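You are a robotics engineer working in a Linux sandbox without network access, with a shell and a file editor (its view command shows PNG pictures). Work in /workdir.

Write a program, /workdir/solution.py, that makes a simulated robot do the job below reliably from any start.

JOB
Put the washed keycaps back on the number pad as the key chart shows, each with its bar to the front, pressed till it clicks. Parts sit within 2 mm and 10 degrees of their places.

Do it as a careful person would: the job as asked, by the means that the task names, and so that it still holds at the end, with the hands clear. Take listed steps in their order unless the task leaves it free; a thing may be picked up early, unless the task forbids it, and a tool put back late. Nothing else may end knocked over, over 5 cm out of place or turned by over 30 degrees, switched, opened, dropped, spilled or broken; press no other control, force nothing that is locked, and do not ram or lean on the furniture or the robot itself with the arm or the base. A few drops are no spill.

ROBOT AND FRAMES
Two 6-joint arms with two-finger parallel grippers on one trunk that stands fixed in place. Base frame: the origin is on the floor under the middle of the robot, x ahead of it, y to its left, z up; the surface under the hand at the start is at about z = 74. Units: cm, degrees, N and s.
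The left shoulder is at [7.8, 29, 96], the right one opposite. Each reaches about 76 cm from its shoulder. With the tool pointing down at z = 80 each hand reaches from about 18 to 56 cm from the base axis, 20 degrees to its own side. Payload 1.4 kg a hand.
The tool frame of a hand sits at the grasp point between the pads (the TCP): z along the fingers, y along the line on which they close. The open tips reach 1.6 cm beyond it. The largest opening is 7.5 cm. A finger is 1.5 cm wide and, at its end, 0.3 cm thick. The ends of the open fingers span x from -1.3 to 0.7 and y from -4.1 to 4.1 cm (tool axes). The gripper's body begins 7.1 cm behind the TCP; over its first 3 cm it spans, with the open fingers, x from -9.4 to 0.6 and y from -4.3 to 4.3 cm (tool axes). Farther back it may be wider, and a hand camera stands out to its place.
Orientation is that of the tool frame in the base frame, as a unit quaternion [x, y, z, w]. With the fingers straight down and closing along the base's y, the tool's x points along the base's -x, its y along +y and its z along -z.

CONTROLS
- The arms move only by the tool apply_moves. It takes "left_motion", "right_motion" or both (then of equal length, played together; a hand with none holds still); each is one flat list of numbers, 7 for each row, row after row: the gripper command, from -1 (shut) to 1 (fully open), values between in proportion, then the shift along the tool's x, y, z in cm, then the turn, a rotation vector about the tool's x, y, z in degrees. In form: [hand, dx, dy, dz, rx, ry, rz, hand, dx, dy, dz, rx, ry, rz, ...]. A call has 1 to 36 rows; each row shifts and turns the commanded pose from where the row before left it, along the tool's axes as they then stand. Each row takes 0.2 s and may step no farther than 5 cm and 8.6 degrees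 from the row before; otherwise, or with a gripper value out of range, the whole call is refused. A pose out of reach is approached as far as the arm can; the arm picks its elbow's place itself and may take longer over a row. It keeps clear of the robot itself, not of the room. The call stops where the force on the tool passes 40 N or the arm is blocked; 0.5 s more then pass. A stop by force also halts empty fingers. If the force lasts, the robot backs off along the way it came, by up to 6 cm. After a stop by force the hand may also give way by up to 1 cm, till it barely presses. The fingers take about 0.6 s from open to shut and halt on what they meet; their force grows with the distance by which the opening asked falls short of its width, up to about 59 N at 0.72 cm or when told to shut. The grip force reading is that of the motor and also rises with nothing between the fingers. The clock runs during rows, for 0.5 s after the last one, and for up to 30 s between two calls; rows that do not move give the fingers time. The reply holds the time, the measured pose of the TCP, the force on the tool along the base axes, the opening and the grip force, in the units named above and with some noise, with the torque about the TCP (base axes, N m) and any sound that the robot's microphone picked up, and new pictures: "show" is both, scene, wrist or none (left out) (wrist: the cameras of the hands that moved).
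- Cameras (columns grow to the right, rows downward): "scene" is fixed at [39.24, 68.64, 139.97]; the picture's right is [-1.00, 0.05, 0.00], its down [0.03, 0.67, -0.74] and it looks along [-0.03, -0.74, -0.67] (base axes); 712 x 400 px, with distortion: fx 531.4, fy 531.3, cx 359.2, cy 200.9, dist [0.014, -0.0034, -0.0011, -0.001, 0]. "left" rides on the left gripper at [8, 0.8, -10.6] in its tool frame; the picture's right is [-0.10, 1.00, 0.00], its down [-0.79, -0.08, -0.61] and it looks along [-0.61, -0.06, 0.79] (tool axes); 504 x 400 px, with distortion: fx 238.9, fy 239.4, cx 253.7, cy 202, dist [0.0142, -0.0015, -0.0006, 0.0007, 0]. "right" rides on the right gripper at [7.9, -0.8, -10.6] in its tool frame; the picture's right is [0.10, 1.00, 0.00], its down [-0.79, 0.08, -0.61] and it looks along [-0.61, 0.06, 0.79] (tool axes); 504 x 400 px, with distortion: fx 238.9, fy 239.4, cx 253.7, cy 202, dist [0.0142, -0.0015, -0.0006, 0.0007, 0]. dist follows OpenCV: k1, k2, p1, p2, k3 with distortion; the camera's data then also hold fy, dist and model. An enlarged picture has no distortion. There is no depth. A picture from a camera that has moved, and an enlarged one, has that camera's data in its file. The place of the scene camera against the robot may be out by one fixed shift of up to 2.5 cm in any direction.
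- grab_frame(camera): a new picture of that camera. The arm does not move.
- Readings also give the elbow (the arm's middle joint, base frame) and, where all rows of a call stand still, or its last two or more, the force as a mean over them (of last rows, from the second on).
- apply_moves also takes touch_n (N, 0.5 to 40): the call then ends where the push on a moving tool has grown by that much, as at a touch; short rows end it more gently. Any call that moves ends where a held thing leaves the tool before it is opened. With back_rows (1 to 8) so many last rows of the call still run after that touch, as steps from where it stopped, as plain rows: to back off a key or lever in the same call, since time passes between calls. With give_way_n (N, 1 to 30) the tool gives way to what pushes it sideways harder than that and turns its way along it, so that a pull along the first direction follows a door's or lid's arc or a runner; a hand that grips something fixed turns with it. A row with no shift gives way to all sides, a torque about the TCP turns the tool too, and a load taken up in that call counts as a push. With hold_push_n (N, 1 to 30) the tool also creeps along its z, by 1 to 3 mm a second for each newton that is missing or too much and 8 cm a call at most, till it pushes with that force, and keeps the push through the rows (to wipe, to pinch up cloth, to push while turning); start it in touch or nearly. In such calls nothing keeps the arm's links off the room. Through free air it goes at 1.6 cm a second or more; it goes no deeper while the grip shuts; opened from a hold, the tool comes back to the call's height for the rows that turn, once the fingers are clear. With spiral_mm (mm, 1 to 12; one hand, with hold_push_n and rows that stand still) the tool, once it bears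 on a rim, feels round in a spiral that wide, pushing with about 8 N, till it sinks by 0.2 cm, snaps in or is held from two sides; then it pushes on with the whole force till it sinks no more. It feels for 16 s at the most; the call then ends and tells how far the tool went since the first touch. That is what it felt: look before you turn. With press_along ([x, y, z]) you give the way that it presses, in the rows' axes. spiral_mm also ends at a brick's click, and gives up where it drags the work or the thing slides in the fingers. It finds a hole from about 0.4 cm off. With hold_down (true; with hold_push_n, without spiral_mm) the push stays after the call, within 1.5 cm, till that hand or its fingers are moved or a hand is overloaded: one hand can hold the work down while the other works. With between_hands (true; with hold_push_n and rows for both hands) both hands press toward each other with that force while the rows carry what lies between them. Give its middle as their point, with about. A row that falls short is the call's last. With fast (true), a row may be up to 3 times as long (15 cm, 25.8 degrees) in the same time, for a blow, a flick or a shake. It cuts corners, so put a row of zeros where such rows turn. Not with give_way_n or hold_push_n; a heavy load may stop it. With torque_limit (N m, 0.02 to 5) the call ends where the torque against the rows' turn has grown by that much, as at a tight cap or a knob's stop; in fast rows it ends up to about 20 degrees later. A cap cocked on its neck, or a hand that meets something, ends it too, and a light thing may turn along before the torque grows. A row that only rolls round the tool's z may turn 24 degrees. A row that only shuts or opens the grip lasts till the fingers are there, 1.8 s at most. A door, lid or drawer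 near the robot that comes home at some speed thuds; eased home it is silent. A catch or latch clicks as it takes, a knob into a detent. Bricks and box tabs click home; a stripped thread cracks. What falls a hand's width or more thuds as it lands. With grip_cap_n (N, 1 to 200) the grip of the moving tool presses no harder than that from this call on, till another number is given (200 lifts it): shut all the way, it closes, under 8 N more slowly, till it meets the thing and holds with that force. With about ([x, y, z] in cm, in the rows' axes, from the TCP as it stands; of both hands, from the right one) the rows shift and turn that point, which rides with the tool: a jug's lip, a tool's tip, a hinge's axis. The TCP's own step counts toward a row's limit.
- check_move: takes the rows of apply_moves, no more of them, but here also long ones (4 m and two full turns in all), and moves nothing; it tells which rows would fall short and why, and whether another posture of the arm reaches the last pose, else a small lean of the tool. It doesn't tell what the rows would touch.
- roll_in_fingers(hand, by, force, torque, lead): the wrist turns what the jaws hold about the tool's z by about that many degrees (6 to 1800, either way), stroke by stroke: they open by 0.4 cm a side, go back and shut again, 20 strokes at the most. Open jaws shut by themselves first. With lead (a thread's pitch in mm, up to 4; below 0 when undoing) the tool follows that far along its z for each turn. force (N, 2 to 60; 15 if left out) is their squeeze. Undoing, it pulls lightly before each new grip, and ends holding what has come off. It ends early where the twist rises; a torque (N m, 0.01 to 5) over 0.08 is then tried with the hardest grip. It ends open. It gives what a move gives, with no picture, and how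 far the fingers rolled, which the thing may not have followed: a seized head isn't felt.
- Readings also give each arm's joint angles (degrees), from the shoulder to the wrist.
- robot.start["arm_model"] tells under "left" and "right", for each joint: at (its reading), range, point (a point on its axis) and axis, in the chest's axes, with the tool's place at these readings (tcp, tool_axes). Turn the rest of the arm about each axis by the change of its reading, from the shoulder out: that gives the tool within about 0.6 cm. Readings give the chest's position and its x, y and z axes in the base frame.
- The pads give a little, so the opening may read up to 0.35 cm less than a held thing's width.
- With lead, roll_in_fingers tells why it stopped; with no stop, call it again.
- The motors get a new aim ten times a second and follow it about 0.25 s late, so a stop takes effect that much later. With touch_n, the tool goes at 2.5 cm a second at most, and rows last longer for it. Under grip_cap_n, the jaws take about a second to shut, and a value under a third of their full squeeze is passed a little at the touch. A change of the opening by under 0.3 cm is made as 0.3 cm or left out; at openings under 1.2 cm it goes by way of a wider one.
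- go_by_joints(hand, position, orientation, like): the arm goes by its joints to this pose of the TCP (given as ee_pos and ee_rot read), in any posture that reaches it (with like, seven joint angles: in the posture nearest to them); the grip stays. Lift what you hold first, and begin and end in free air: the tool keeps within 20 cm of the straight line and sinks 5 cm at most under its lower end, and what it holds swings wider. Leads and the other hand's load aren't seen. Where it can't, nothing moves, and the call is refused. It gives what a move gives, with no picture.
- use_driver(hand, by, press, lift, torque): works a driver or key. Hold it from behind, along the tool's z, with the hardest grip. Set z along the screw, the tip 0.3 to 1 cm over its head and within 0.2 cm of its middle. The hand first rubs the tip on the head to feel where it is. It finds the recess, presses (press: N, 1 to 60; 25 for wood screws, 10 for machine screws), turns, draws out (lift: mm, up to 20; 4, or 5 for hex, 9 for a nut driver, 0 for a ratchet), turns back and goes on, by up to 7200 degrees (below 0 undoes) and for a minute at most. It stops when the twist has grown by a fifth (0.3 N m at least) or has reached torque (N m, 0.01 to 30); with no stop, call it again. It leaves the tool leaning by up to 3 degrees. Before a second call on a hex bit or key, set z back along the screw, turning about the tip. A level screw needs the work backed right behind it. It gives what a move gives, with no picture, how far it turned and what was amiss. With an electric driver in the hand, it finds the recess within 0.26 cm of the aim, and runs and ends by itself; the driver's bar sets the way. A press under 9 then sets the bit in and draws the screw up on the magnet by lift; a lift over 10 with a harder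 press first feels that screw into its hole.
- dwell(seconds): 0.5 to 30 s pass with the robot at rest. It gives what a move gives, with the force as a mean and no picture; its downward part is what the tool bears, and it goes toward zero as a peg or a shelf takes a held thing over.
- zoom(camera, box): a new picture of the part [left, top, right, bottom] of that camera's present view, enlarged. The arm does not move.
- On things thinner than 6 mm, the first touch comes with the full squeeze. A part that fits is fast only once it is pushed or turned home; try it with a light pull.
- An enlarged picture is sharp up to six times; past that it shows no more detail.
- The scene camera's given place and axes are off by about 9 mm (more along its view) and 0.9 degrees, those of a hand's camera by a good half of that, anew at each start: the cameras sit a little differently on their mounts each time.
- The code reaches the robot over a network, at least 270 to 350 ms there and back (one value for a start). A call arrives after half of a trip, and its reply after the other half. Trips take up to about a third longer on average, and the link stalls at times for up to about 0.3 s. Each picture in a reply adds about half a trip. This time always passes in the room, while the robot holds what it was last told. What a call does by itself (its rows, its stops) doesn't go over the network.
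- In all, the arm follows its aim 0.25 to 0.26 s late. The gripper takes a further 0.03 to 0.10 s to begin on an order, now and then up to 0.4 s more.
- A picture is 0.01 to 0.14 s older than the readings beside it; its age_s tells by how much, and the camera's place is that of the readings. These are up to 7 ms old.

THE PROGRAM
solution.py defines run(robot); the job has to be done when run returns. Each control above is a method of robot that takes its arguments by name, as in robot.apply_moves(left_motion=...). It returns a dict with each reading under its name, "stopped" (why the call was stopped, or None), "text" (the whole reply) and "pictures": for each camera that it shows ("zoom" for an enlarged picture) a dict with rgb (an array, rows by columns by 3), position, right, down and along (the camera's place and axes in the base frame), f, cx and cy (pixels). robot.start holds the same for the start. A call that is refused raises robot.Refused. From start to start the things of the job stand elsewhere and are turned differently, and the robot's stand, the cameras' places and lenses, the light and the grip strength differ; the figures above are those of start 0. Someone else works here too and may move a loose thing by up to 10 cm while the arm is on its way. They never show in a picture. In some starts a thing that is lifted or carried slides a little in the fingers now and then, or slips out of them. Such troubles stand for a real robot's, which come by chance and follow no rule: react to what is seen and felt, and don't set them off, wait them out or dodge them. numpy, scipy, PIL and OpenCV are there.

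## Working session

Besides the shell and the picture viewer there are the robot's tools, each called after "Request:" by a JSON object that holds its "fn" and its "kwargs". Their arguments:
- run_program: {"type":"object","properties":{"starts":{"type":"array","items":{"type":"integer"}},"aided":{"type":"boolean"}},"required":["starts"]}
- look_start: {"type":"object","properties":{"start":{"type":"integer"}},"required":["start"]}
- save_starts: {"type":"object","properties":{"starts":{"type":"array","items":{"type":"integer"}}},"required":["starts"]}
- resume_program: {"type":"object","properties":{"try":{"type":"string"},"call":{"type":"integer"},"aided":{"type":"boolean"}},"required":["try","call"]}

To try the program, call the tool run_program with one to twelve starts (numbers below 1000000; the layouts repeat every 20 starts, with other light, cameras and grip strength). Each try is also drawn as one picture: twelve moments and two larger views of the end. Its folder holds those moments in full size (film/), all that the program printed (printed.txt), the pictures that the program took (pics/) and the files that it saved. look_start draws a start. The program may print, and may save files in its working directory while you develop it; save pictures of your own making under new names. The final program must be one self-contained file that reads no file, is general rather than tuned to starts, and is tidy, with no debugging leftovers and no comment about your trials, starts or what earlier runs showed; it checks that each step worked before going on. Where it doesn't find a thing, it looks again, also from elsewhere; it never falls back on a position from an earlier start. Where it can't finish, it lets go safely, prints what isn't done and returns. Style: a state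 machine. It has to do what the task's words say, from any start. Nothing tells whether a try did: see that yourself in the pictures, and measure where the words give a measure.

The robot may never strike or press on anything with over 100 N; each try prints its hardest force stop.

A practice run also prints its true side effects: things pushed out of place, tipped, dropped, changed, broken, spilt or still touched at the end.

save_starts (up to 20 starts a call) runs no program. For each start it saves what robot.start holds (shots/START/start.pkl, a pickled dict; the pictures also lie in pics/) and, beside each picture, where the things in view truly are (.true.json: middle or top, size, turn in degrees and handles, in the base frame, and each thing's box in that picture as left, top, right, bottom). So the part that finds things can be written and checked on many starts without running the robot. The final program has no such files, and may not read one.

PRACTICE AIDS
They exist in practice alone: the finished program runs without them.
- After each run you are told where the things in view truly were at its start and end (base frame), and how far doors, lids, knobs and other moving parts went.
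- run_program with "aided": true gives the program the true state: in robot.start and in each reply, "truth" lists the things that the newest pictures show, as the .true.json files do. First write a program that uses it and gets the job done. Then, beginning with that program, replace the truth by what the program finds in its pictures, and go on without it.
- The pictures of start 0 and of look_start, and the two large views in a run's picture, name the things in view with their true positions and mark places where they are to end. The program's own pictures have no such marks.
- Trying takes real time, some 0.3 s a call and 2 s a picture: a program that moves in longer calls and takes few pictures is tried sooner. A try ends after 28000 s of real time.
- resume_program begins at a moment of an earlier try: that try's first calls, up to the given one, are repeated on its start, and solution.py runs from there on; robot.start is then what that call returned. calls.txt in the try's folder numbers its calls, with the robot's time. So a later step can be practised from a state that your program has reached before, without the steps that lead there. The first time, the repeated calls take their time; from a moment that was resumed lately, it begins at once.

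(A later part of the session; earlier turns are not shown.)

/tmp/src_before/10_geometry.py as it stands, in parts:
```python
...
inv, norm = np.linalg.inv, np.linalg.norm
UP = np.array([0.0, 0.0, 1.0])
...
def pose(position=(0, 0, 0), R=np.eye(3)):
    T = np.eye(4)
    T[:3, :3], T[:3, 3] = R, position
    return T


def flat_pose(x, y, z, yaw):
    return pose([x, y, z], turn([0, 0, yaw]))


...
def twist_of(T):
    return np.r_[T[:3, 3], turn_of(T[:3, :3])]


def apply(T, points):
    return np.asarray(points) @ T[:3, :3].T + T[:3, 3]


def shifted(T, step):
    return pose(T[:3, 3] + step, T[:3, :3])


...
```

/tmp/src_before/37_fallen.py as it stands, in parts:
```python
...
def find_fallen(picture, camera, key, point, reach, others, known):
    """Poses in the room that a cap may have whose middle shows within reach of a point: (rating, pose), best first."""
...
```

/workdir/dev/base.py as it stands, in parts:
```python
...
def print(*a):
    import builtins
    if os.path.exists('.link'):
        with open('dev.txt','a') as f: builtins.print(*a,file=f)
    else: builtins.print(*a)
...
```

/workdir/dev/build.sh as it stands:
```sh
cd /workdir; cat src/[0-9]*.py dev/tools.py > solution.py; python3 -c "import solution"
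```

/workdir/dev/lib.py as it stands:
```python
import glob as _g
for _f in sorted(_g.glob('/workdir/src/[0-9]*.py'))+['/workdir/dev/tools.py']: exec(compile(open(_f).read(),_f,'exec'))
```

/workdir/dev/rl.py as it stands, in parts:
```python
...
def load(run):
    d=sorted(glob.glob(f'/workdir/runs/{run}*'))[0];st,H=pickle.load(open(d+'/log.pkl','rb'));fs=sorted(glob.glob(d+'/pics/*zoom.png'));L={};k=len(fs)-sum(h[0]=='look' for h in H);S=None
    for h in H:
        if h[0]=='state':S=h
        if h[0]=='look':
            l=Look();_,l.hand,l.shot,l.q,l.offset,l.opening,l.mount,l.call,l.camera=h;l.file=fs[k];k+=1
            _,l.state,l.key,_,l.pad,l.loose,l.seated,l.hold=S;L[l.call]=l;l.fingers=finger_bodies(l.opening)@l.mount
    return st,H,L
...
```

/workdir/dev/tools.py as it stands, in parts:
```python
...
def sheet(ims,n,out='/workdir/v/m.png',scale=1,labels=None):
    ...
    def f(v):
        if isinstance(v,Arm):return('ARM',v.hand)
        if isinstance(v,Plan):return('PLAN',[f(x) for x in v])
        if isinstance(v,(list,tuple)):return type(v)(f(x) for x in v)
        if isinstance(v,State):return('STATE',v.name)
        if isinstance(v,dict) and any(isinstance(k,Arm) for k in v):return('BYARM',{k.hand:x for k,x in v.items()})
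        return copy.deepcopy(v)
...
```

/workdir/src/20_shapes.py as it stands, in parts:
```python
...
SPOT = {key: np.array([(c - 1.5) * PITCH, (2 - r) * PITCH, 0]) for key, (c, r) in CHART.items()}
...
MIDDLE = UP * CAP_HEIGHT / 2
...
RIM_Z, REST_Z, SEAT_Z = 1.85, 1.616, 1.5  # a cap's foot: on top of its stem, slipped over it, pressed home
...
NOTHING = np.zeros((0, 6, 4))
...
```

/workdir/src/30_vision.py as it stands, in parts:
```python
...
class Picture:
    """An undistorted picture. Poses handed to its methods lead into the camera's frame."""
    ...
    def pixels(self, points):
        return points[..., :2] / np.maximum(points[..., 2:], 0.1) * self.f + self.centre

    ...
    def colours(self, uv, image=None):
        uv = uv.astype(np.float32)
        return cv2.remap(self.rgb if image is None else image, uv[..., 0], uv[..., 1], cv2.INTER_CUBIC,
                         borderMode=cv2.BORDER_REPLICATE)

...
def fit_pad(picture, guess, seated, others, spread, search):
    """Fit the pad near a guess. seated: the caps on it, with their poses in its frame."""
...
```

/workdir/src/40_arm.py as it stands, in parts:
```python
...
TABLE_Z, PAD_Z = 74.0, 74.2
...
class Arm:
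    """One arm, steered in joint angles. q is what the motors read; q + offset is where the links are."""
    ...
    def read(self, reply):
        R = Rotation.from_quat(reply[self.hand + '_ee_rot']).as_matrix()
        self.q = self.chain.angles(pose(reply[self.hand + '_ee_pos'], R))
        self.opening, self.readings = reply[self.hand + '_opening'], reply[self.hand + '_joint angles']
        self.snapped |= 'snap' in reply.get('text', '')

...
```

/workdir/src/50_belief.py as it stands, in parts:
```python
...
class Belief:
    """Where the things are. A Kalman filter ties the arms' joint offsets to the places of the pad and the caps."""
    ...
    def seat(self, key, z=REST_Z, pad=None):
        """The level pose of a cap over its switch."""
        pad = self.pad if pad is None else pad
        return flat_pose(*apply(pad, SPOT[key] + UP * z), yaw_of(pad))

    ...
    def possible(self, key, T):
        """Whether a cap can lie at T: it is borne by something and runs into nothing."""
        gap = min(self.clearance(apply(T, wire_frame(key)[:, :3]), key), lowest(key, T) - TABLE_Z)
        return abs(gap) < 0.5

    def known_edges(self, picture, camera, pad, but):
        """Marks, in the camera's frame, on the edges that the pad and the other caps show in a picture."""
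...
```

Request:
{"fn": "run_program", "kwargs": {"starts": [4005,4106,4212,4313,4414,4515,4618,4719,4800,4903,5007,5109]}}

```text
start 4005: the program ran to its end; ended at 824 s after 412 calls; force stops 2, the hardest at 40 N; side effects: none; picture: runs/043_start4005/film.png
truly, at the start (base frame, cm): number pad middle [48.8, 13.6, 74.7], turned 95.0 degrees; lock keycap middle [58.9, 13.4, 74.5], turned 153.0 degrees; slash keycap middle [45.3, -13.5, 74.5], turned -86.0 degrees; star keycap middle [52.4, 26.8, 74.5], turned -118.0 degrees; minus keycap middle [39.3, 38.2, 74.5], turned -71.0 degrees; seven keycap middle [41.5, 1.4, 74.5], turned -141.0 degrees; eight keycap middle [43.4, 38.8, 74.5], turned -55.0 degrees; nine keycap middle [38.0, -4.5, 74.5], turned -85.0 degrees; plus keycap middle [34.6, 22.6, 74.5], turned -120.0 degrees; four keycap middle [58.1, 22.2, 74.5], turned -108.0 degrees; five keycap middle [57.2, -1.8, 74.5], turned -68.0 degrees; six keycap middle [48.6, 0.4, 74.5], turned 57.0 degrees; one keycap middle [56.5, 3.7, 74.5], turned -79.0 degrees; two keycap middle [42.2, -3.4, 74.5], turned -86.0 degrees; three keycap middle [50.0, 32.3, 74.5], turned -137.0 degrees; enter keycap middle [43.8, 25.9, 74.5], turned -70.0 degrees
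truly, at the end (base frame, cm): number pad middle [48.6, 13.4, 74.7], turned 97.0 degrees; lock keycap middle [45.2, 10.1, 76.3], turned 97.0 degrees; slash keycap middle [44.9, 12.0, 76.3], turned 97.0 degrees; star keycap middle [44.7, 13.9, 76.3], turned 96.0 degrees; minus keycap middle [44.5, 15.8, 76.3], turned 97.0 degrees; seven keycap middle [47.1, 10.3, 76.3], turned 96.0 degrees; eight keycap middle [46.8, 12.2, 76.3], turned 96.0 degrees; nine keycap middle [46.6, 14.1, 76.3], turned 98.0 degrees; plus keycap middle [47.3, 16.1, 76.3], turned 96.0 degrees; four keycap middle [48.9, 10.6, 76.3], turned 97.0 degrees; five keycap middle [48.7, 12.5, 76.3], turned 97.0 degrees; six keycap middle [48.5, 14.3, 76.3], turned 97.0 degrees; one keycap middle [50.8, 10.8, 76.3], turned 98.0 degrees; two keycap middle [50.6, 12.7, 76.3], turned 97.0 degrees; three keycap middle [50.4, 14.6, 76.3], turned 97.0 degrees; enter keycap middle [51.1, 16.6, 76.3], turned 98.0 degrees
The cap "enter" slipped out of the fingers.
All caps have clicked home and were seen in their places.

start 4106: the program ran to its end; ended at 1307 s after 617 calls; force stops 0; side effects: none; picture: runs/043_start4106/film.png
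truly, at the start (base frame, cm): number pad middle [53.5, 15.0, 74.7], turned -90.0 degrees; lock keycap middle [52.9, 5.7, 74.5], turned 59.0 degrees; slash keycap middle [47.2, -12.2, 74.5], turned -45.0 degrees; star keycap middle [62.5, 21.1, 74.5], turned -139.0 degrees; minus keycap middle [36.6, 30.5, 74.5], turned -99.0 degrees; seven keycap middle [45.4, 1.2, 74.5], turned -174.0 degrees; eight keycap middle [54.4, 37.8, 74.5], turned -27.0 degrees; nine keycap middle [36.9, 5.1, 74.5], turned -92.0 degrees; plus keycap middle [37.0, 19.7, 74.5], turned -86.0 degrees; four keycap middle [64.3, 26.4, 74.5], turned -102.0 degrees; five keycap middle [48.8, -5.5, 74.5], turned -117.0 degrees; six keycap middle [49.6, -0.2, 74.5], turned -85.0 degrees; one keycap middle [61.4, 7.4, 74.5], turned 19.0 degrees; two keycap middle [61.4, 0.8, 74.5], turned -125.0 degrees; three keycap middle [70.3, 34.7, 74.5], turned -69.0 degrees; enter keycap middle [49.9, 26.2, 74.5], turned -108.0 degrees
truly, at the end (base frame, cm): number pad middle [53.4, 14.4, 74.7], turned -91.0 degrees; lock keycap middle [57.2, 17.1, 76.3], turned -91.0 degrees; slash keycap middle [57.2, 15.2, 76.3], turned -91.0 degrees; star keycap middle [57.1, 13.3, 76.3], turned -91.0 degrees; minus keycap middle [57.1, 11.4, 76.3], turned -92.0 degrees; seven keycap middle [55.3, 17.2, 76.3], turned -91.0 degrees; eight keycap middle [55.3, 15.3, 76.3], turned -91.0 degrees; nine keycap middle [55.2, 13.4, 76.3], turned -91.0 degrees; plus keycap middle [54.2, 11.5, 76.3], turned -91.0 degrees; four keycap middle [53.4, 17.2, 76.3], turned -92.0 degrees; five keycap middle [53.4, 15.3, 76.3], turned -91.0 degrees; six keycap middle [53.3, 13.4, 76.4], turned -93.0 degrees; one keycap middle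 [51.5, 17.3, 76.3], turned -93.0 degrees; two keycap middle [51.5, 15.4, 76.3], turned -91.0 degrees; three keycap middle [51.4, 13.5, 76.3], turned -98.0 degrees; enter keycap middle [50.4, 11.6, 76.3], turned -92.0 degrees
The cap "six" slipped out of the fingers.
Not done, not on the pad: six.

start 4212: the program ran to its end; ended at 523 s after 274 calls; force stops 0; side effects: none; picture: runs/043_start4212/film.png
truly, at the start (base frame, cm): number pad middle [48.5, 10.0, 74.7], turned -90.0 degrees; lock keycap middle [37.0, 7.2, 74.5], turned -83.0 degrees; slash keycap middle [40.3, -9.8, 74.5], turned -96.0 degrees; star keycap middle [50.0, 26.2, 74.5], turned 140.0 degrees; minus keycap middle [43.5, 37.8, 74.5], turned 136.0 degrees; seven keycap middle [40.0, 3.3, 74.5], turned -79.0 degrees; eight keycap middle [51.1, 19.0, 74.5], turned -46.0 degrees; nine keycap middle [34.9, -0.6, 74.5], turned -72.0 degrees; plus keycap middle [42.7, 20.1, 74.5], turned -110.0 degrees; four keycap middle [57.7, 25.7, 74.5], turned -104.0 degrees; five keycap middle [50.8, -3.1, 74.5], turned -100.0 degrees; six keycap middle [52.8, -9.4, 74.5], turned -45.0 degrees; one keycap middle [42.8, -1.1, 74.5], turned -77.0 degrees; two keycap middle [48.2, -8.3, 74.5], turned -66.0 degrees; three keycap middle [53.5, 30.4, 74.5], turned -50.0 degrees; enter keycap middle [34.9, 20.6, 74.5], turned -38.0 degrees
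truly, at the end (base frame, cm): number pad middle [48.3, 9.7, 74.7], turned -92.0 degrees; lock keycap middle [52.3, 12.4, 76.3], turned -92.0 degrees; slash keycap middle [52.2, 10.5, 76.3], turned -93.0 degrees; star keycap middle [52.1, 8.6, 76.3], turned -91.0 degrees; minus keycap middle [52.0, 6.7, 76.3], turned -91.0 degrees; seven keycap middle [50.4, 12.5, 76.3], turned -92.0 degrees; eight keycap middle [50.3, 10.6, 76.3], turned -93.0 degrees; nine keycap middle [50.2, 8.7, 76.3], turned -92.0 degrees; plus keycap middle [49.2, 6.8, 76.3], turned -93.0 degrees; four keycap middle [48.5, 12.6, 76.3], turned -92.0 degrees; five keycap middle [48.4, 10.7, 76.3], turned -92.0 degrees; six keycap middle [48.3, 8.8, 76.3], turned -93.0 degrees; one keycap middle [46.6, 12.7, 76.3], turned -92.0 degrees; two keycap middle [46.5, 10.8, 76.3], turned -93.0 degrees; three keycap middle [46.4, 8.9, 76.3], turned -93.0 degrees; enter keycap middle [45.4, 7.0, 76.3], turned -93.0 degrees
All caps have clicked home and were seen in their places.

start 4313: the program ran to its end; ended at 568 s after 280 calls; force stops 0; side effects: none; picture: runs/043_start4313/film.png
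truly, at the start (base frame, cm): number pad middle [48.5, 0.0, 74.7], turned -90.0 degrees; lock keycap middle [36.1, -4.9, 74.5], turned -94.0 degrees; slash keycap middle [35.7, -20.4, 74.5], turned -66.0 degrees; star keycap middle [56.6, 7.1, 74.5], turned -86.0 degrees; minus keycap middle [51.7, 26.7, 74.5], turned -82.0 degrees; seven keycap middle [36.5, -13.3, 74.5], turned 29.0 degrees; eight keycap middle [51.0, 22.1, 74.5], turned -76.0 degrees; nine keycap middle [43.4, -15.9, 74.5], turned -174.0 degrees; plus keycap middle [37.7, -0.5, 74.5], turned -128.0 degrees; four keycap middle [48.2, 17.5, 74.5], turned -104.0 degrees; five keycap middle [54.4, -18.2, 74.5], turned -133.0 degrees; six keycap middle [45.3, -8.9, 74.5], turned -61.0 degrees; one keycap middle [48.0, -14.6, 74.5], turned -48.0 degrees; two keycap middle [48.9, -19.3, 74.5], turned -110.0 degrees; three keycap middle [56.4, 23.4, 74.5], turned -78.0 degrees; enter keycap middle [39.1, 12.6, 74.5], turned -158.0 degrees
truly, at the end (base frame, cm): number pad middle [48.5, -0.2, 74.7], turned -91.0 degrees; lock keycap middle [52.3, 2.6, 76.3], turned -91.0 degrees; slash keycap middle [52.3, 0.7, 76.3], turned -91.0 degrees; star keycap middle [52.3, -1.2, 76.3], turned -91.0 degrees; minus keycap middle [52.3, -3.1, 76.3], turned -91.0 degrees; seven keycap middle [50.4, 2.7, 76.3], turned -90.0 degrees; eight keycap middle [50.4, 0.8, 76.3], turned -91.0 degrees; nine keycap middle [50.4, -1.1, 76.3], turned -91.0 degrees; plus keycap middle [49.4, -3.0, 76.3], turned -90.0 degrees; four keycap middle [48.5, 2.7, 76.3], turned -91.0 degrees; five keycap middle [48.5, 0.8, 76.3], turned -91.0 degrees; six keycap middle [48.5, -1.1, 76.3], turned -91.0 degrees; one keycap middle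 [46.6, 2.7, 76.3], turned -91.0 degrees; two keycap middle [46.6, 0.8, 76.3], turned -91.0 degrees; three keycap middle [46.6, -1.1, 76.3], turned -90.0 degrees; enter keycap middle [45.6, -3.0, 76.3], turned -91.0 degrees
All caps have clicked home and were seen in their places.

start 4414: the program ran to its end; ended at 579 s after 304 calls; force stops 0; side effects: none; picture: runs/043_start4414/film.png
truly, at the start (base frame, cm): number pad middle [48.5, 0.0, 74.7], turned -90.0 degrees; lock keycap middle [48.3, -14.1, 74.5], turned -95.0 degrees; slash keycap middle [34.8, -19.8, 74.5], turned 141.0 degrees; star keycap middle [61.2, 4.6, 74.5], turned -97.0 degrees; minus keycap middle [30.5, 17.1, 74.5], turned -84.0 degrees; seven keycap middle [34.3, -1.4, 74.5], turned -114.0 degrees; eight keycap middle [60.2, 16.8, 74.5], turned -72.0 degrees; nine keycap middle [38.2, -9.5, 74.5], turned -105.0 degrees; plus keycap middle [33.0, 6.2, 74.5], turned -100.0 degrees; four keycap middle [47.2, 9.2, 74.5], turned -125.0 degrees; five keycap middle [42.5, -9.5, 74.5], turned -86.0 degrees; six keycap middle [43.3, -14.6, 74.5], turned -88.0 degrees; one keycap middle [57.6, -10.7, 74.5], turned 168.0 degrees; two keycap middle [48.4, -22.3, 74.5], turned -116.0 degrees; three keycap middle [51.2, 27.3, 74.5], turned -94.0 degrees; enter keycap middle [44.9, 13.6, 74.5], turned -75.0 degrees
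truly, at the end (base frame, cm): number pad middle [47.7, -0.3, 74.7], turned -89.0 degrees; lock keycap middle [51.5, 2.7, 76.3], turned -90.0 degrees; slash keycap middle [51.5, 0.8, 76.3], turned -88.0 degrees; star keycap middle [51.6, -1.1, 76.3], turned -88.0 degrees; minus keycap middle [51.6, -3.0, 76.3], turned -88.0 degrees; seven keycap middle [49.6, 2.6, 76.3], turned -88.0 degrees; eight keycap middle [49.6, 0.7, 76.3], turned -87.0 degrees; nine keycap middle [49.7, -1.2, 76.3], turned -89.0 degrees; plus keycap middle [48.8, -3.1, 76.3], turned -88.0 degrees; four keycap middle [47.7, 2.6, 76.3], turned -89.0 degrees; five keycap middle [47.7, 0.7, 76.3], turned -90.0 degrees; six keycap middle [47.8, -1.2, 76.3], turned -89.0 degrees; one keycap middle [45.8, 2.5, 76.3], turned -88.0 degrees; two keycap middle [45.8, 0.6, 76.3], turned -88.0 degrees; three keycap middle [45.9, -1.3, 76.3], turned -89.0 degrees; enter keycap middle [45.0, -3.2, 76.3], turned -89.0 degrees
All caps have clicked home and were seen in their places.

start 4515: the program ran to its end; ended at 729 s after 386 calls; force stops 0; side effects: none; picture: runs/043_start4515/film.png
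truly, at the start (base frame, cm): number pad middle [48.5, 5.0, 74.7], turned -90.0 degrees; lock keycap middle [50.3, -6.3, 74.5], turned -90.0 degrees; slash keycap middle [42.3, -16.4, 74.5], turned -85.0 degrees; star keycap middle [36.7, 14.0, 74.5], turned 107.0 degrees; minus keycap middle [51.0, 31.9, 74.5], turned 180.0 degrees; seven keycap middle [39.2, 1.3, 74.5], turned -103.0 degrees; eight keycap middle [47.4, 23.7, 74.5], turned -82.0 degrees; nine keycap middle [29.9, -4.0, 74.5], turned -119.0 degrees; plus keycap middle [32.3, 5.4, 74.5], turned -84.0 degrees; four keycap middle [50.4, 13.5, 74.5], turned -117.0 degrees; five keycap middle [64.4, -4.9, 74.5], turned -112.0 degrees; six keycap middle [35.9, -8.8, 74.5], turned -50.0 degrees; one keycap middle [54.5, -6.2, 74.5], turned -85.0 degrees; two keycap middle [54.5, -19.4, 74.5], turned -74.0 degrees; three keycap middle [47.3, 17.5, 74.5], turned -118.0 degrees; enter keycap middle [41.4, 17.4, 74.5], turned -130.0 degrees
truly, at the end (base frame, cm): number pad middle [48.9, 4.6, 74.7], turned -93.0 degrees; lock keycap middle [52.9, 7.3, 76.3], turned -95.0 degrees; slash keycap middle [52.8, 5.4, 76.3], turned -93.0 degrees; star keycap middle [52.7, 3.5, 76.3], turned -90.0 degrees; minus keycap middle [52.6, 1.6, 76.3], turned -91.0 degrees; seven keycap middle [51.0, 7.4, 76.3], turned -93.0 degrees; eight keycap middle [50.9, 5.5, 76.3], turned -93.0 degrees; nine keycap middle [50.8, 3.6, 76.3], turned -93.0 degrees; plus keycap middle [49.7, 1.7, 76.3], turned -93.0 degrees; four keycap middle [49.1, 7.5, 76.3], turned -93.0 degrees; five keycap middle [49.0, 5.6, 76.3], turned -93.0 degrees; six keycap middle [48.9, 3.7, 76.3], turned -93.0 degrees; one keycap middle [47.2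, 7.6, 76.3], turned -92.0 degrees; two keycap middle [47.1, 5.7, 76.3], turned -93.0 degrees; three keycap middle [47.0, 3.8, 76.3], turned -93.0 degrees; enter keycap middle [45.9, 1.9, 76.3], turned -93.0 degrees
The cap "zero" slipped out of the fingers.
All caps have clicked home and were seen in their places.

start 4618: the program ran to its end; ended at 755 s after 380 calls; force stops 0; side effects: none; picture: runs/043_start4618/film.png
truly, at the start (base frame, cm): number pad middle [53.9, 7.1, 74.7], turned 174.0 degrees; lock keycap middle [43.4, -7.1, 74.5], turned -115.0 degrees; slash keycap middle [42.8, -15.2, 74.5], turned -56.0 degrees; star keycap middle [58.4, 16.9, 74.5], turned -135.0 degrees; minus keycap middle [51.4, 27.7, 74.5], turned -129.0 degrees; seven keycap middle [53.4, -5.7, 74.5], turned 112.0 degrees; eight keycap middle [57.8, 23.0, 74.5], turned -98.0 degrees; nine keycap middle [37.3, -7.3, 74.5], turned -110.0 degrees; plus keycap middle [37.7, 5.3, 74.5], turned -112.0 degrees; four keycap middle [64.1, 9.0, 74.5], turned -15.0 degrees; five keycap middle [48.0, -14.6, 74.5], turned -113.0 degrees; six keycap middle [54.7, -12.6, 74.5], turned -97.0 degrees; one keycap middle [62.0, -9.9, 74.5], turned -102.0 degrees; two keycap middle [45.0, -20.6, 74.5], turned -1.0 degrees; three keycap middle [58.0, 32.5, 74.5], turned -80.0 degrees; enter keycap middle [43.6, 18.4, 74.5], turned -89.0 degrees
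truly, at the end (base frame, cm): number pad middle [54.2, 7.1, 74.7], turned 176.0 degrees; lock keycap middle [56.8, 3.1, 76.3], turned 176.0 degrees; slash keycap middle [54.9, 3.2, 76.3], turned 177.0 degrees; star keycap middle [53.0, 3.4, 76.3], turned 176.0 degrees; minus keycap middle [51.1, 3.5, 76.3], turned 177.0 degrees; seven keycap middle [57.0, 5.0, 76.3], turned 176.0 degrees; eight keycap middle [55.1, 5.1, 76.3], turned 177.0 degrees; nine keycap middle [53.2, 5.3, 76.3], turned 176.0 degrees; plus keycap middle [51.3, 6.3, 76.3], turned 175.0 degrees; four keycap middle [57.1, 6.9, 76.3], turned 175.0 degrees; five keycap middle [55.2, 7.0, 76.3], turned 170.0 degrees; six keycap middle [53.3, 7.2, 76.3], turned 177.0 degrees; one keycap middle [57.2, 8.8, 76.3], turned 176.0 degrees; two keycap middle [55.3, 8.9, 76.3], turned 177.0 degrees; three keycap middle [53.4, 9.1, 76.3], turned 176.0 degrees; enter keycap middle [51.6, 10.1, 76.3], turned 176.0 degrees
All caps have clicked home and were seen in their places.

start 4719: the program ran to its end; ended at 667 s after 354 calls; force stops 0; side effects: none; picture: runs/043_start4719/film.png
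truly, at the start (base frame, cm): number pad middle [48.5, 10.0, 74.7], turned -90.0 degrees; lock keycap middle [38.5, 9.4, 74.5], turned -112.0 degrees; slash keycap middle [39.5, -17.3, 74.5], turned -83.0 degrees; star keycap middle [51.7, 19.6, 74.5], turned -77.0 degrees; minus keycap middle [42.8, 35.9, 74.5], turned -91.0 degrees; seven keycap middle [36.7, 3.8, 74.5], turned 77.0 degrees; nine keycap middle [44.8, -10.1, 74.5], turned -87.0 degrees; plus keycap middle [36.1, 20.2, 74.5], turned -121.0 degrees; four keycap middle [58.5, 13.2, 74.5], turned -79.0 degrees; five keycap middle [45.4, -13.8, 74.5], turned -93.0 degrees; six keycap middle [39.6, -8.2, 74.5], turned -42.0 degrees; one keycap middle [50.2, -7.8, 74.5], turned 180.0 degrees; two keycap middle [56.9, -9.7, 74.5], turned -133.0 degrees; three keycap middle [53.2, 31.0, 74.5], turned -115.0 degrees; enter keycap middle [42.8, 21.8, 74.5], turned -126.0 degrees; zero keycap middle [54.2, -14.7, 74.5], turned 33.0 degrees
truly, at the end (base frame, cm): number pad middle [48.4, 9.7, 74.7], turned -91.0 degrees; lock keycap middle [52.3, 12.5, 76.3], turned -91.0 degrees; slash keycap middle [52.3, 10.6, 76.3], turned -92.0 degrees; star keycap middle [52.2, 8.7, 76.3], turned -90.0 degrees; minus keycap middle [52.2, 6.8, 76.3], turned -91.0 degrees; seven keycap middle [50.4, 12.5, 76.3], turned -91.0 degrees; eight keycap middle [50.4, 10.6, 76.3], turned -91.0 degrees; nine keycap middle [50.3, 8.7, 76.3], turned -92.0 degrees; plus keycap middle [49.3, 6.8, 76.3], turned -92.0 degrees; four keycap middle [48.5, 12.6, 76.3], turned -92.0 degrees; five keycap middle [48.5, 10.7, 76.3], turned -92.0 degrees; six keycap middle [48.4, 8.8, 76.3], turned -91.0 degrees; one keycap middle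 [46.6, 12.6, 76.3], turned -95.0 degrees; two keycap middle [46.6, 10.7, 76.3], turned -90.0 degrees; three keycap middle [46.5, 8.8, 76.3], turned -91.0 degrees; enter keycap middle [45.5, 6.9, 76.3], turned -92.0 degrees
All caps have clicked home and were seen in their places.

start 4800: the program ran to its end; ended at 578 s after 316 calls; force stops 0; side effects: none; picture: runs/043_start4800/film.png
truly, at the start (base frame, cm): number pad middle [48.5, 5.0, 74.7], turned -90.0 degrees; lock keycap middle [39.6, 0.9, 74.5], turned -57.0 degrees; slash keycap middle [45.7, -8.4, 74.5], turned -91.0 degrees; star keycap middle [40.3, 17.8, 74.5], turned -68.0 degrees; minus keycap middle [36.8, 26.2, 74.5], turned -72.0 degrees; seven keycap middle [51.2, -6.4, 74.5], turned -27.0 degrees; eight keycap middle [58.1, 23.3, 74.5], turned -100.0 degrees; nine keycap middle [30.0, -7.2, 74.5], turned -62.0 degrees; plus keycap middle [34.1, 7.1, 74.5], turned -98.0 degrees; four keycap middle [55.6, 12.7, 74.5], turned -93.0 degrees; five keycap middle [54.7, -12.1, 74.5], turned -80.0 degrees; six keycap middle [38.9, -3.8, 74.5], turned -64.0 degrees; one keycap middle [55.8, -3.2, 74.5], turned -73.0 degrees; two keycap middle [45.5, -24.0, 74.5], turned -11.0 degrees; three keycap middle [53.9, 22.4, 74.5], turned -109.0 degrees; enter keycap middle [50.9, 27.0, 74.5], turned -128.0 degrees
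truly, at the end (base frame, cm): number pad middle [48.2, 4.8, 74.7], turned -88.0 degrees; lock keycap middle [51.9, 7.8, 76.3], turned -88.0 degrees; slash keycap middle [52.0, 5.9, 76.3], turned -88.0 degrees; star keycap middle [52.0, 4.0, 76.3], turned -88.0 degrees; minus keycap middle [52.1, 2.0, 76.3], turned -88.0 degrees; seven keycap middle [50.0, 7.7, 76.3], turned -88.0 degrees; eight keycap middle [50.1, 5.8, 76.3], turned -87.0 degrees; nine keycap middle [50.1, 3.9, 76.3], turned -88.0 degrees; plus keycap middle [49.3, 1.9, 76.3], turned -88.0 degrees; four keycap middle [48.1, 7.6, 76.3], turned -87.0 degrees; five keycap middle [48.2, 5.7, 76.3], turned -88.0 degrees; six keycap middle [48.2, 3.8, 76.3], turned -88.0 degrees; one keycap middle [46.2, 7.6, 76.3], turned -87.0 degrees; two keycap middle [46.3, 5.7, 76.3], turned -88.0 degrees; three keycap middle [46.3, 3.7, 76.3], turned -88.0 degrees; enter keycap middle [45.4, 1.8, 76.3], turned -88.0 degrees
All caps have clicked home and were seen in their places.

start 4903: the program ran to its end; ended at 809 s after 384 calls; force stops 0; side effects: none; picture: runs/043_start4903/film.png
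truly, at the start (base frame, cm): number pad middle [49.1, -2.7, 74.7], turned -171.0 degrees; lock keycap middle [51.7, -13.3, 74.5], turned -93.0 degrees; slash keycap middle [34.2, -21.8, 74.5], turned -39.0 degrees; star keycap middle [47.7, 9.5, 74.5], turned 95.0 degrees; minus keycap middle [50.3, 25.1, 74.5], turned -66.0 degrees; seven keycap middle [40.5, -6.4, 74.5], turned -97.0 degrees; eight keycap middle [44.5, 22.0, 74.5], turned -158.0 degrees; nine keycap middle [47.2, -12.3, 74.5], turned -108.0 degrees; plus keycap middle [31.2, -0.5, 74.5], turned -82.0 degrees; four keycap middle [53.8, 11.0, 74.5], turned -118.0 degrees; five keycap middle [60.7, -5.3, 74.5], turned -86.0 degrees; six keycap middle [45.4, -16.9, 74.5], turned -62.0 degrees; one keycap middle [57.3, -12.3, 74.5], turned -80.0 degrees; two keycap middle [46.6, -28.1, 74.5], turned -97.0 degrees; three keycap middle [53.8, 19.3, 74.5], turned 86.0 degrees; enter keycap middle [38.9, 6.8, 74.5], turned -121.0 degrees
truly, at the end (base frame, cm): number pad middle [49.2, -3.4, 74.7], turned -174.0 degrees; lock keycap middle [52.5, -6.8, 76.3], turned -173.0 degrees; slash keycap middle [50.6, -7.0, 76.3], turned -174.0 degrees; star keycap middle [48.7, -7.2, 76.3], turned -173.0 degrees; minus keycap middle [46.8, -7.5, 76.3], turned -173.0 degrees; seven keycap middle [52.3, -4.9, 76.3], turned -174.0 degrees; eight keycap middle [50.4, -5.1, 76.3], turned -173.0 degrees; nine keycap middle [48.5, -5.4, 76.3], turned -174.0 degrees; plus keycap middle [46.5, -4.6, 76.3], turned -174.0 degrees; four keycap middle [52.1, -3.0, 76.3], turned -173.0 degrees; five keycap middle [50.2, -3.3, 76.3], turned -174.0 degrees; six keycap middle [48.3, -3.5, 76.3], turned -174.0 degrees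; one keycap middle [51.9, -1.1, 76.3], turned -173.0 degrees; two keycap middle [50.0, -1.4, 76.3], turned -173.0 degrees; three keycap middle [48.1, -1.6, 76.3], turned -173.0 degrees; enter keycap middle [46.1, -0.8, 76.3], turned -174.0 degrees
The cap "slash" slipped out of the fingers.
All caps have clicked home and were seen in their places.

start 5007: the program ran to its end; ended at 766 s after 385 calls; force stops 0; side effects: none; picture: runs/043_start5007/film.png
truly, at the start (base frame, cm): number pad middle [50.3, 4.2, 74.7], turned 173.0 degrees; lock keycap middle [49.9, -6.6, 74.5], turned -71.0 degrees; slash keycap middle [32.4, -9.5, 74.5], turned -104.0 degrees; star keycap middle [60.8, 5.4, 74.5], turned 107.0 degrees; minus keycap middle [52.2, 20.9, 74.5], turned -104.0 degrees; seven keycap middle [37.2, -7.1, 74.5], turned -142.0 degrees; eight keycap middle [58.2, 13.2, 74.5], turned -115.0 degrees; nine keycap middle [35.9, -3.1, 74.5], turned -99.0 degrees; plus keycap middle [38.5, 7.1, 74.5], turned -118.0 degrees; four keycap middle [58.5, 17.5, 74.5], turned -99.0 degrees; five keycap middle [54.3, -10.8, 74.5], turned -88.0 degrees; six keycap middle [58.2, -11.7, 74.5], turned -85.0 degrees; one keycap middle [61.5, -2.1, 74.5], turned -108.0 degrees; two keycap middle [39.2, -16.4, 74.5], turned -137.0 degrees; three keycap middle [59.9, 22.7, 74.5], turned -105.0 degrees; enter keycap middle [39.9, 13.2, 74.5], turned -102.0 degrees
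truly, at the end (base frame, cm): number pad middle [49.4, 4.0, 74.7], turned 174.0 degrees; lock keycap middle [51.9, -0.1, 76.3], turned 175.0 degrees; slash keycap middle [50.0, 0.1, 76.3], turned 174.0 degrees; star keycap middle [48.1, 0.2, 76.4], turned 174.0 degrees; minus keycap middle [46.2, 0.4, 76.3], turned 174.0 degrees; seven keycap middle [52.1, 1.8, 76.3], turned 175.0 degrees; eight keycap middle [50.2, 2.0, 76.3], turned 174.0 degrees; nine keycap middle [48.3, 2.2, 76.3], turned 174.0 degrees; plus keycap middle [46.5, 3.3, 76.3], turned 173.0 degrees; four keycap middle [52.3, 3.7, 76.3], turned 175.0 degrees; five keycap middle [50.4, 3.9, 76.3], turned 173.0 degrees; six keycap middle [48.5, 4.0, 76.3], turned 175.0 degrees; one keycap middle [52.4, 5.6, 76.3], turned 175.0 degrees; two keycap middle [50.6, 5.8, 76.3], turned 174.0 degrees; three keycap middle [48.7, 5.9, 76.3], turned 173.0 degrees; enter keycap middle [46.9, 7.1, 76.3], turned 172.0 degrees
The cap "star" slipped out of the fingers.
The cap "one" slipped out of the fingers.
The cap "one" slipped out of the fingers.
Not done, on the pad, but no click was heard: star.

start 5109: the program ran to its end; ended at 841 s after 390 calls; force stops 0; side effects: none; picture: runs/043_start5109/film.png
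truly, at the start (base frame, cm): number pad middle [52.8, 4.1, 74.7], turned 5.0 degrees; lock keycap middle [66.8, -2.3, 74.5], turned -87.0 degrees; slash keycap middle [38.3, -17.7, 74.5], turned 52.0 degrees; star keycap middle [41.2, 8.8, 74.5], turned -131.0 degrees; minus keycap middle [39.8, 20.5, 74.5], turned -126.0 degrees; seven keycap middle [43.2, -1.4, 74.5], turned -91.0 degrees; eight keycap middle [47.9, 28.0, 74.5], turned -96.0 degrees; nine keycap middle [36.8, -6.8, 74.5], turned -106.0 degrees; plus keycap middle [36.1, 7.6, 74.5], turned -84.0 degrees; four keycap middle [54.3, 17.7, 74.5], turned -117.0 degrees; five keycap middle [61.4, -14.4, 74.5], turned -101.0 degrees; six keycap middle [46.3, -14.8, 74.5], turned -12.0 degrees; one keycap middle [59.5, -6.1, 74.5], turned -139.0 degrees; two keycap middle [52.8, -7.4, 74.5], turned -106.0 degrees; three keycap middle [49.8, 31.9, 74.5], turned -136.0 degrees; enter keycap middle [48.0, 13.0, 74.5], turned -88.0 degrees
truly, at the end (base frame, cm): number pad middle [52.6, 4.9, 74.7], turned 5.0 degrees; lock keycap middle [49.4, 8.5, 76.3], turned 6.0 degrees; slash keycap middle [51.3, 8.6, 76.3], turned 6.0 degrees; star keycap middle [53.2, 8.8, 76.3], turned 5.0 degrees; minus keycap middle [55.1, 9.0, 76.3], turned 5.0 degrees; seven keycap middle [49.6, 6.6, 76.3], turned 5.0 degrees; eight keycap middle [51.5, 6.7, 76.3], turned 5.0 degrees; nine keycap middle [53.4, 6.9, 76.3], turned 5.0 degrees; plus keycap middle [55.4, 6.1, 76.3], turned 5.0 degrees; four keycap middle [49.8, 4.7, 76.3], turned 6.0 degrees; five keycap middle [51.7, 4.8, 76.3], turned 5.0 degrees; six keycap middle [53.6, 5.0, 76.3], turned 5.0 degrees; one keycap middle [49.9, 2.8, 76.3], turned 5.0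 degrees; two keycap middle [51.8, 2.9, 76.3], turned 6.0 degrees; three keycap middle [53.7, 3.1, 76.3], turned 5.0 degrees; enter keycap middle [55.7, 2.3, 76.3], turned 5.0 degrees
The cap "three" slipped out of the fingers.
All caps have clicked home and were seen in their places.
```

```bash
cd /workdir; ls runs/043_start5007; head -c 1200 runs/043_start5007/calls.txt; echo; grep -c . runs/043_start5007/calls.txt; grep -n -i 'snap\|stopped\|left the' runs/043_start5007/calls.txt | head -12 | cut -c1-200; ls runs/043_start5007/pics | head -8
```

```text
calls.txt
film
film.png
pics
printed.txt
solution.py
1 0.9 s go_by_joints
2 3.1 s apply_moves
3 3.4 s zoom
4 4.7 s go_by_joints
5 7.1 s apply_moves
6 7.3 s zoom
7 8.7 s go_by_joints
8 12.1 s apply_moves
9 12.3 s zoom
10 13.5 s zoom
11 15.3 s zoom
12 15.8 s zoom
13 16.4 s zoom
14 16.9 s zoom
15 17.4 s zoom
16 17.9 s zoom
17 18.4 s zoom
18 18.9 s zoom
19 19.4 s zoom
20 19.9 s zoom
21 23.6 s apply_moves
22 24.6 s go_by_joints
23 28.6 s apply_moves
24 28.9 s zoom
25 30.0 s zoom
26 31.8 s zoom
27 32.3 s zoom
28 32.9 s zoom
29 33.4 s zoom
30 35.4 s apply_moves
31 35.7 s zoom
32 36.2 s zoom
33 36.7 s zoom
34 37.2 s zoom
35 37.6 s zoom
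36 38.1 s zoom
37 38.6 s zoom
38 39.1 s zoom
39 39.6 s zoom
40 40.1 s zoom
41 40.6 s zoom
42 42.6 s apply_moves
43 42.9 s zoom
44 43.5 s zoom
45 43.9 s zoom
46 47.3 s apply_moves
47 48.3 s go_by_joints
48 50.9 s apply_moves
49 51.2 s zoom
50 51.7 s zoom
51 52.2 s zoom
52 56.2 s apply_moves
53 56.5 s zoom
54 59.9 s apply_moves
55 60.1 s zoom
56 63.1 s apply_moves
57 63.4 s zoom
58 65.5 s apply_moves
59 69.4 s apply_moves
60 69.7 s zoom
61 72.9 s apply_moves
62 73.2 s zoom
63 76.0 s apply_moves
64 77.8 s apply_moves
65 80.7 s apply_moves
66 81.0 s zoom
67 84.2 s apply_moves
68 84.5 s zoom
69 87.5 s apply_moves
7
385
000_left.json
000_left.png
000_right.json
000_right.png
000_scene.json
000_scene.png
003_zoom.json
003_zoom.png
```

```bash
cd /workdir && bash dev/build.sh && cat > dev/strip.py <<'EOF'
exec(open('/workdir/dev/lib.py').read())
import sys
d=sorted(glob.glob(f'/workdir/runs/{sys.argv[1]}*'))[0];a,b=int(sys.argv[2]),int(sys.argv[3])
fs=[f for f in sorted(glob.glob(d+'/pics/*zoom.png')) if a<=int(os.path.basename(f)[:3])<=b]
ims=[np.float32(cv2.imread(f)[...,::-1]) for f in fs];ims=[i*min(2.5,235/np.percentile(i,99)) for i in ims]
n=int(sys.argv[4]) if len(sys.argv)>4 else 7
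sheet(ims,n,scale=1400/n/504,labels=[os.path.basename(f)[:3] for f in fs]);print(len(fs))
EOF
python3 dev/strip.py 043_start5007 64 135
```

```text
24
```

View /workdir/v/m.png

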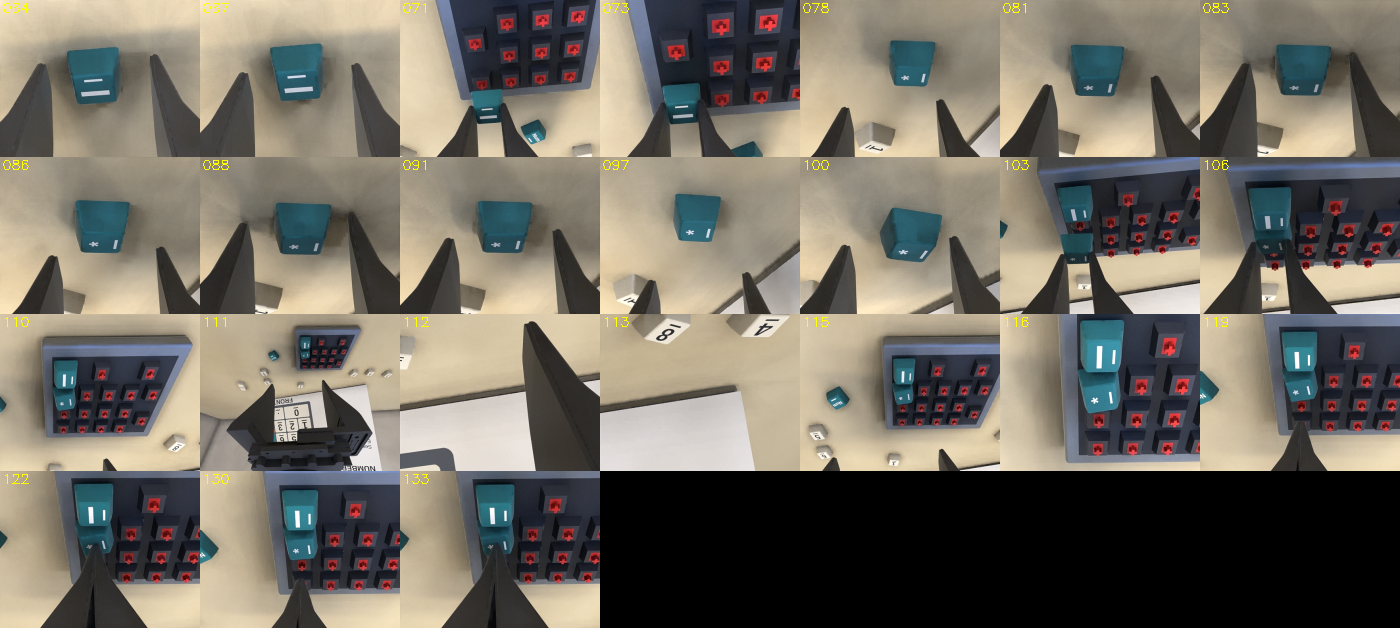

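```bash
cd /workdir && python3 dev/strip.py 043_start4106 175 300 9
```

```text
52
```

View /workdir/v/m.png

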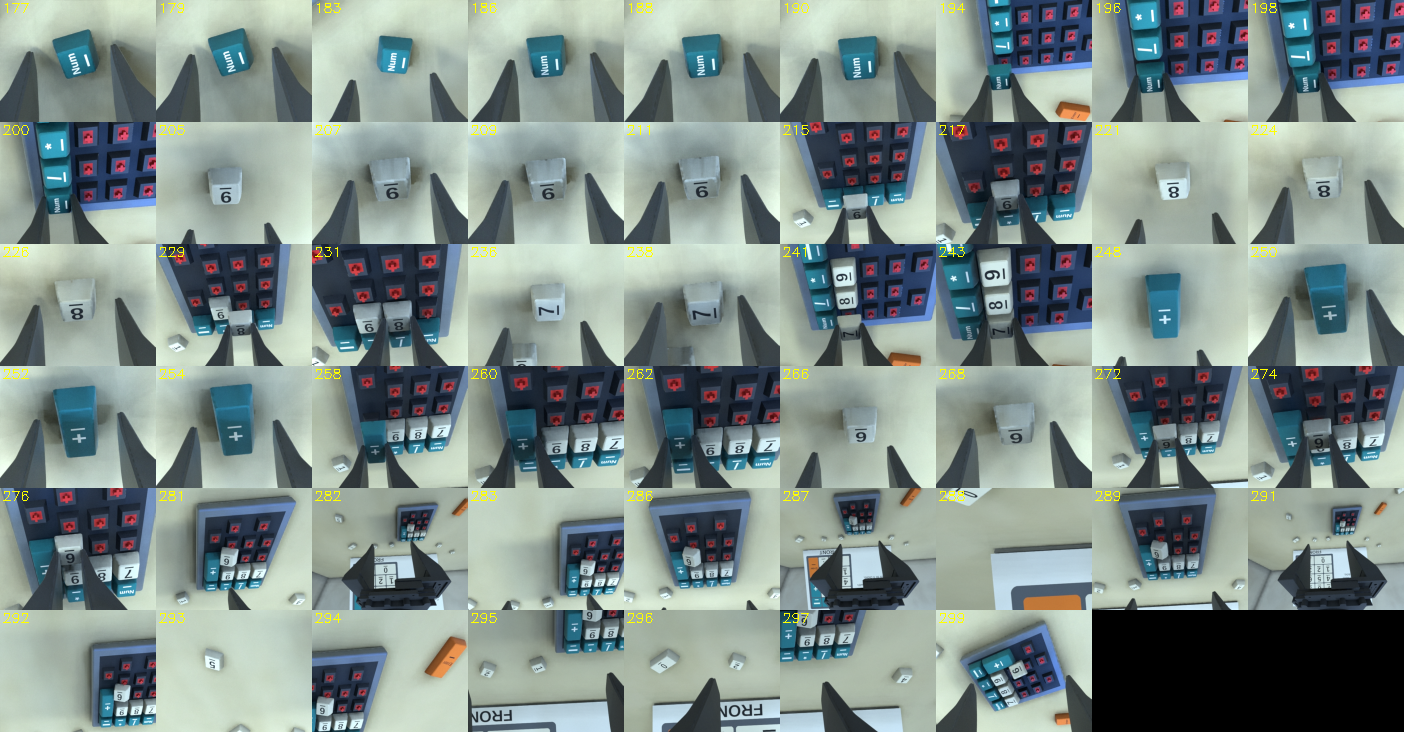

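```bash
cd /workdir && for f in runs/04[012]*/dev.txt; do grep -A3 ' PUSH ' $f | grep '  print' | sed "s|^|$(basename $(dirname $f))|"; done | cut -c1-110; cat > /tmp/t.py <<'EOF'
exec(open('/workdir/dev/lib.py').read())
import json
def shot(run,n):
    d=glob.glob(f'/workdir/runs/{run}*')[0];j=json.load(open(f'{d}/pics/{n:03}_zoom.json'));j['rgb']=cv2.imread(f'{d}/pics/{n:03}_zoom.png')[...,::-1];return j
print({k:v for k,v in shot('043_start4106',281).items() if k!='rgb'})
EOF
python3 /tmp/t.py
```

```text
040_start46  print two [-0.46 -0.02  0.    2.01 -1.41  2.36] 0.8
040_start46  print two [-0.43 -0.01 -0.    2.21 -1.65  0.38] 0.88
040_start46  print two [-0.48 -0.03  0.01  1.92 -1.26  2.98] 0.77
040_start52  print star [ 0.01 -0.01  0.    0.11 -0.02 -3.51] 1.0
040_start52  print nine [-0.02 -0.03  0.    0.05 -0.07 -0.2 ] 1.0
040_start52  print plus [ 0.36 -0.26 -0.01  1.71  0.15 -2.02] 0.62
040_start52  print plus [ 0.37 -0.28 -0.01  1.53  0.83 -4.08] 0.64
040_start52  print plus [ 0.34 -0.27 -0.    1.66  0.15 -0.53] 0.64
040_start52  print enter [-0.   -0.01  0.01  0.27 -0.38  2.67] 1.0
040_start54  print minus [ 0.02 -0.03 -0.01  0.11 -0.21  2.79] 1.0
040_start54  print plus [ 0.02  0.03  0.   -0.02  0.05  2.33] 1.0
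041_start1005  print lock [-0.01 -0.03  0.01 -0.34 -0.24  0.21] 1.0
041_start1313  print three [ 0.01 -0.08 -0.01 -0.39  0.07 -0.07] 1.0
041_start1313  print three [ 0.01 -0.08 -0.01 -0.34  0.2  -0.02] 1.0
041_start1618  print lock [ 0.01  0.01  0.    0.27  0.12 -1.97] 0.99
042_start2000  print two [-0.03  0.    0.    0.05 -0.07 -2.28] 1.0
042_start2303  print minus [-0.    0.04 -0.01  0.13 -0.21  4.7 ] 1.0
042_start2303  print nine [-0.02  0.03  0.01 -0.04  0.2   2.88] 1.0
042_start2303  print one [-0.   -0.04  0.01 -0.29 -0.17 -3.59] 1.0
042_start2303  print one [ 0.    0.03  0.01 -0.29 -0.19 -3.76] 1.0
042_start2507  print star [0.01 0.04 0.01 0.35 0.34 2.2 ] 1.0
042_start2507  print seven [-0.01  0.02  0.01 -0.11 -0.09 -0.96] 1.0
042_start2507  print six [-0.03 -0.01  0.    0.06  0.25  4.5 ] 1.0
042_start2709  print five [ 0.03 -0.    0.01 -0.06  0.13 -2.58] 1.0
042_start3016  print nine [ 0.02  0.03  0.    0.02  0.17 -1.74] 1.0
042_start3016  print zero [-0.03  0.01 -0.01  0.1  -0.29 -1.36] 1.0
{'position': [40.01, 8.26, 93.34], 'right': [0.0273, 0.9996, -0.0016], 'down': [0.6012, -0.0151, 0.799], 'along': [0.7987, -0.0229, -0.6014], 'f': 581.4, 'cx': 76.6, 'cy': 395.3, 'age_s': 0.05}
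```

```bash
cd /workdir && cat > dev/replay.py <<'EOF'
exec(open('/workdir/dev/lib.py').read())
import json,sys
log=lambda *a:None
def shot(run,n):
    d=glob.glob(f'/workdir/runs/{run}*')[0];j=json.load(open(f'{d}/pics/{n:03}_zoom.json'));j['rgb']=cv2.imread(f'{d}/pics/{n:03}_zoom.png')[...,::-1];return Picture(j)
class R:pass
def scene(run,n,pad,seated):
    r=R();r.start=pickle.load(open('/workdir/shots/0/start.pkl','rb'));b=Belief([Arm(r,h) for h in('left','right')]);b.pad=pad
    b.seated={k:pose(SPOT[k]+UP*SEAT_Z) for k in seated};p=shot(run,n)
    fits=[fit_pad(p,shifted(inv(p.place)@pad,UP*d),b.seated,NOTHING,[2,2,2,5,5,5],2.5) for d in(0,1,-1)];T,sh,_=max(fits,key=lambda f:f[1])
    return p,pad@inv(T),b,sh
CASES=[('043_start4106',n,flat_pose(53.4,14.5,PAD_Z,-91),'lock slash star minus seven eight nine plus'.split(),'six') for n in(281,283,286,289,299)]
CASES+=[('043_start5007',n,flat_pose(49.9,4.1,PAD_Z,174),['minus'],'star') for n in(110,116,119,130)]
EOF
cat > /tmp/t.py <<'EOF'
exec(open('/workdir/dev/replay.py').read())
for run,n,pad,seated,key in CASES:
    p,cam,b,sh=scene(run,n,pad,seated);pt=apply(b.seat(key),MIDDLE)
    uv=p.pixels(apply(inv(cam),apply(b.seat(key),[[.5,.3,1.06],[0,-.85,.5]])))
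    fits=find_fallen(p,cam,key,pt,1.5,NOTHING,b.known_edges(p,cam,pad,key))
    print(n,round(sh,2),p.colours(uv[None]).round(),[(round(r),b.possible(key,T),twist_of(inv(b.seat(key))@T).round(1).tolist()) for r,T in fits[:1]])
EOF
python3 /tmp/t.py
```

```text
281 0.95 [[[ 57.  66.  70.]
  [129. 146. 148.]]] [(-91, np.True_, [0.3, -1.5, 1.0, 71.9, -82.0, 58.4])]
283 0.94 [[[ 52.  61.  65.]
  [128. 145. 148.]]] [(-27, np.True_, [0.3, -1.5, 0.4, -74.1, -6.8, 7.0])]
286 0.93 [[[120. 134. 134.]
  [117. 134. 141.]]] [(-10, np.False_, [0.6, 0.9, -1.1, -66.0, 92.1, -76.1])]
289 0.93 [[[111. 125. 125.]
  [115. 132. 137.]]] [(-19, np.False_, [0.3, -0.1, 0.0, -95.0, 38.2, -97.7])]
299 0.94 [[[27. 37. 53.]
  [52. 61. 64.]]] [(4, np.True_, [0.3, -0.9, 1.0, 126.2, -126.9, -0.6])]
110 0.93 [[[33. 77. 87.]
  [46. 66. 76.]]] [(50, np.True_, [-0.1, 0.0, -0.1, -0.0, 1.3, 10.0])]
116 0.88 [[[31. 76. 87.]
  [43. 65. 74.]]] [(51, np.True_, [-0.1, 0.0, -0.1, 0.0, 0.8, 10.1])]
119 0.85 [[[32. 79. 91.]
  [41. 66. 77.]]] [(33, np.True_, [-0.1, 0.0, -0.0, 0.1, 1.1, 10.4])]
130 0.86 [[[30. 73. 85.]
  [38. 61. 71.]]] [(40, np.True_, [0.0, 0.0, 0.1, 0.6, 0.7, 6.2])]
```

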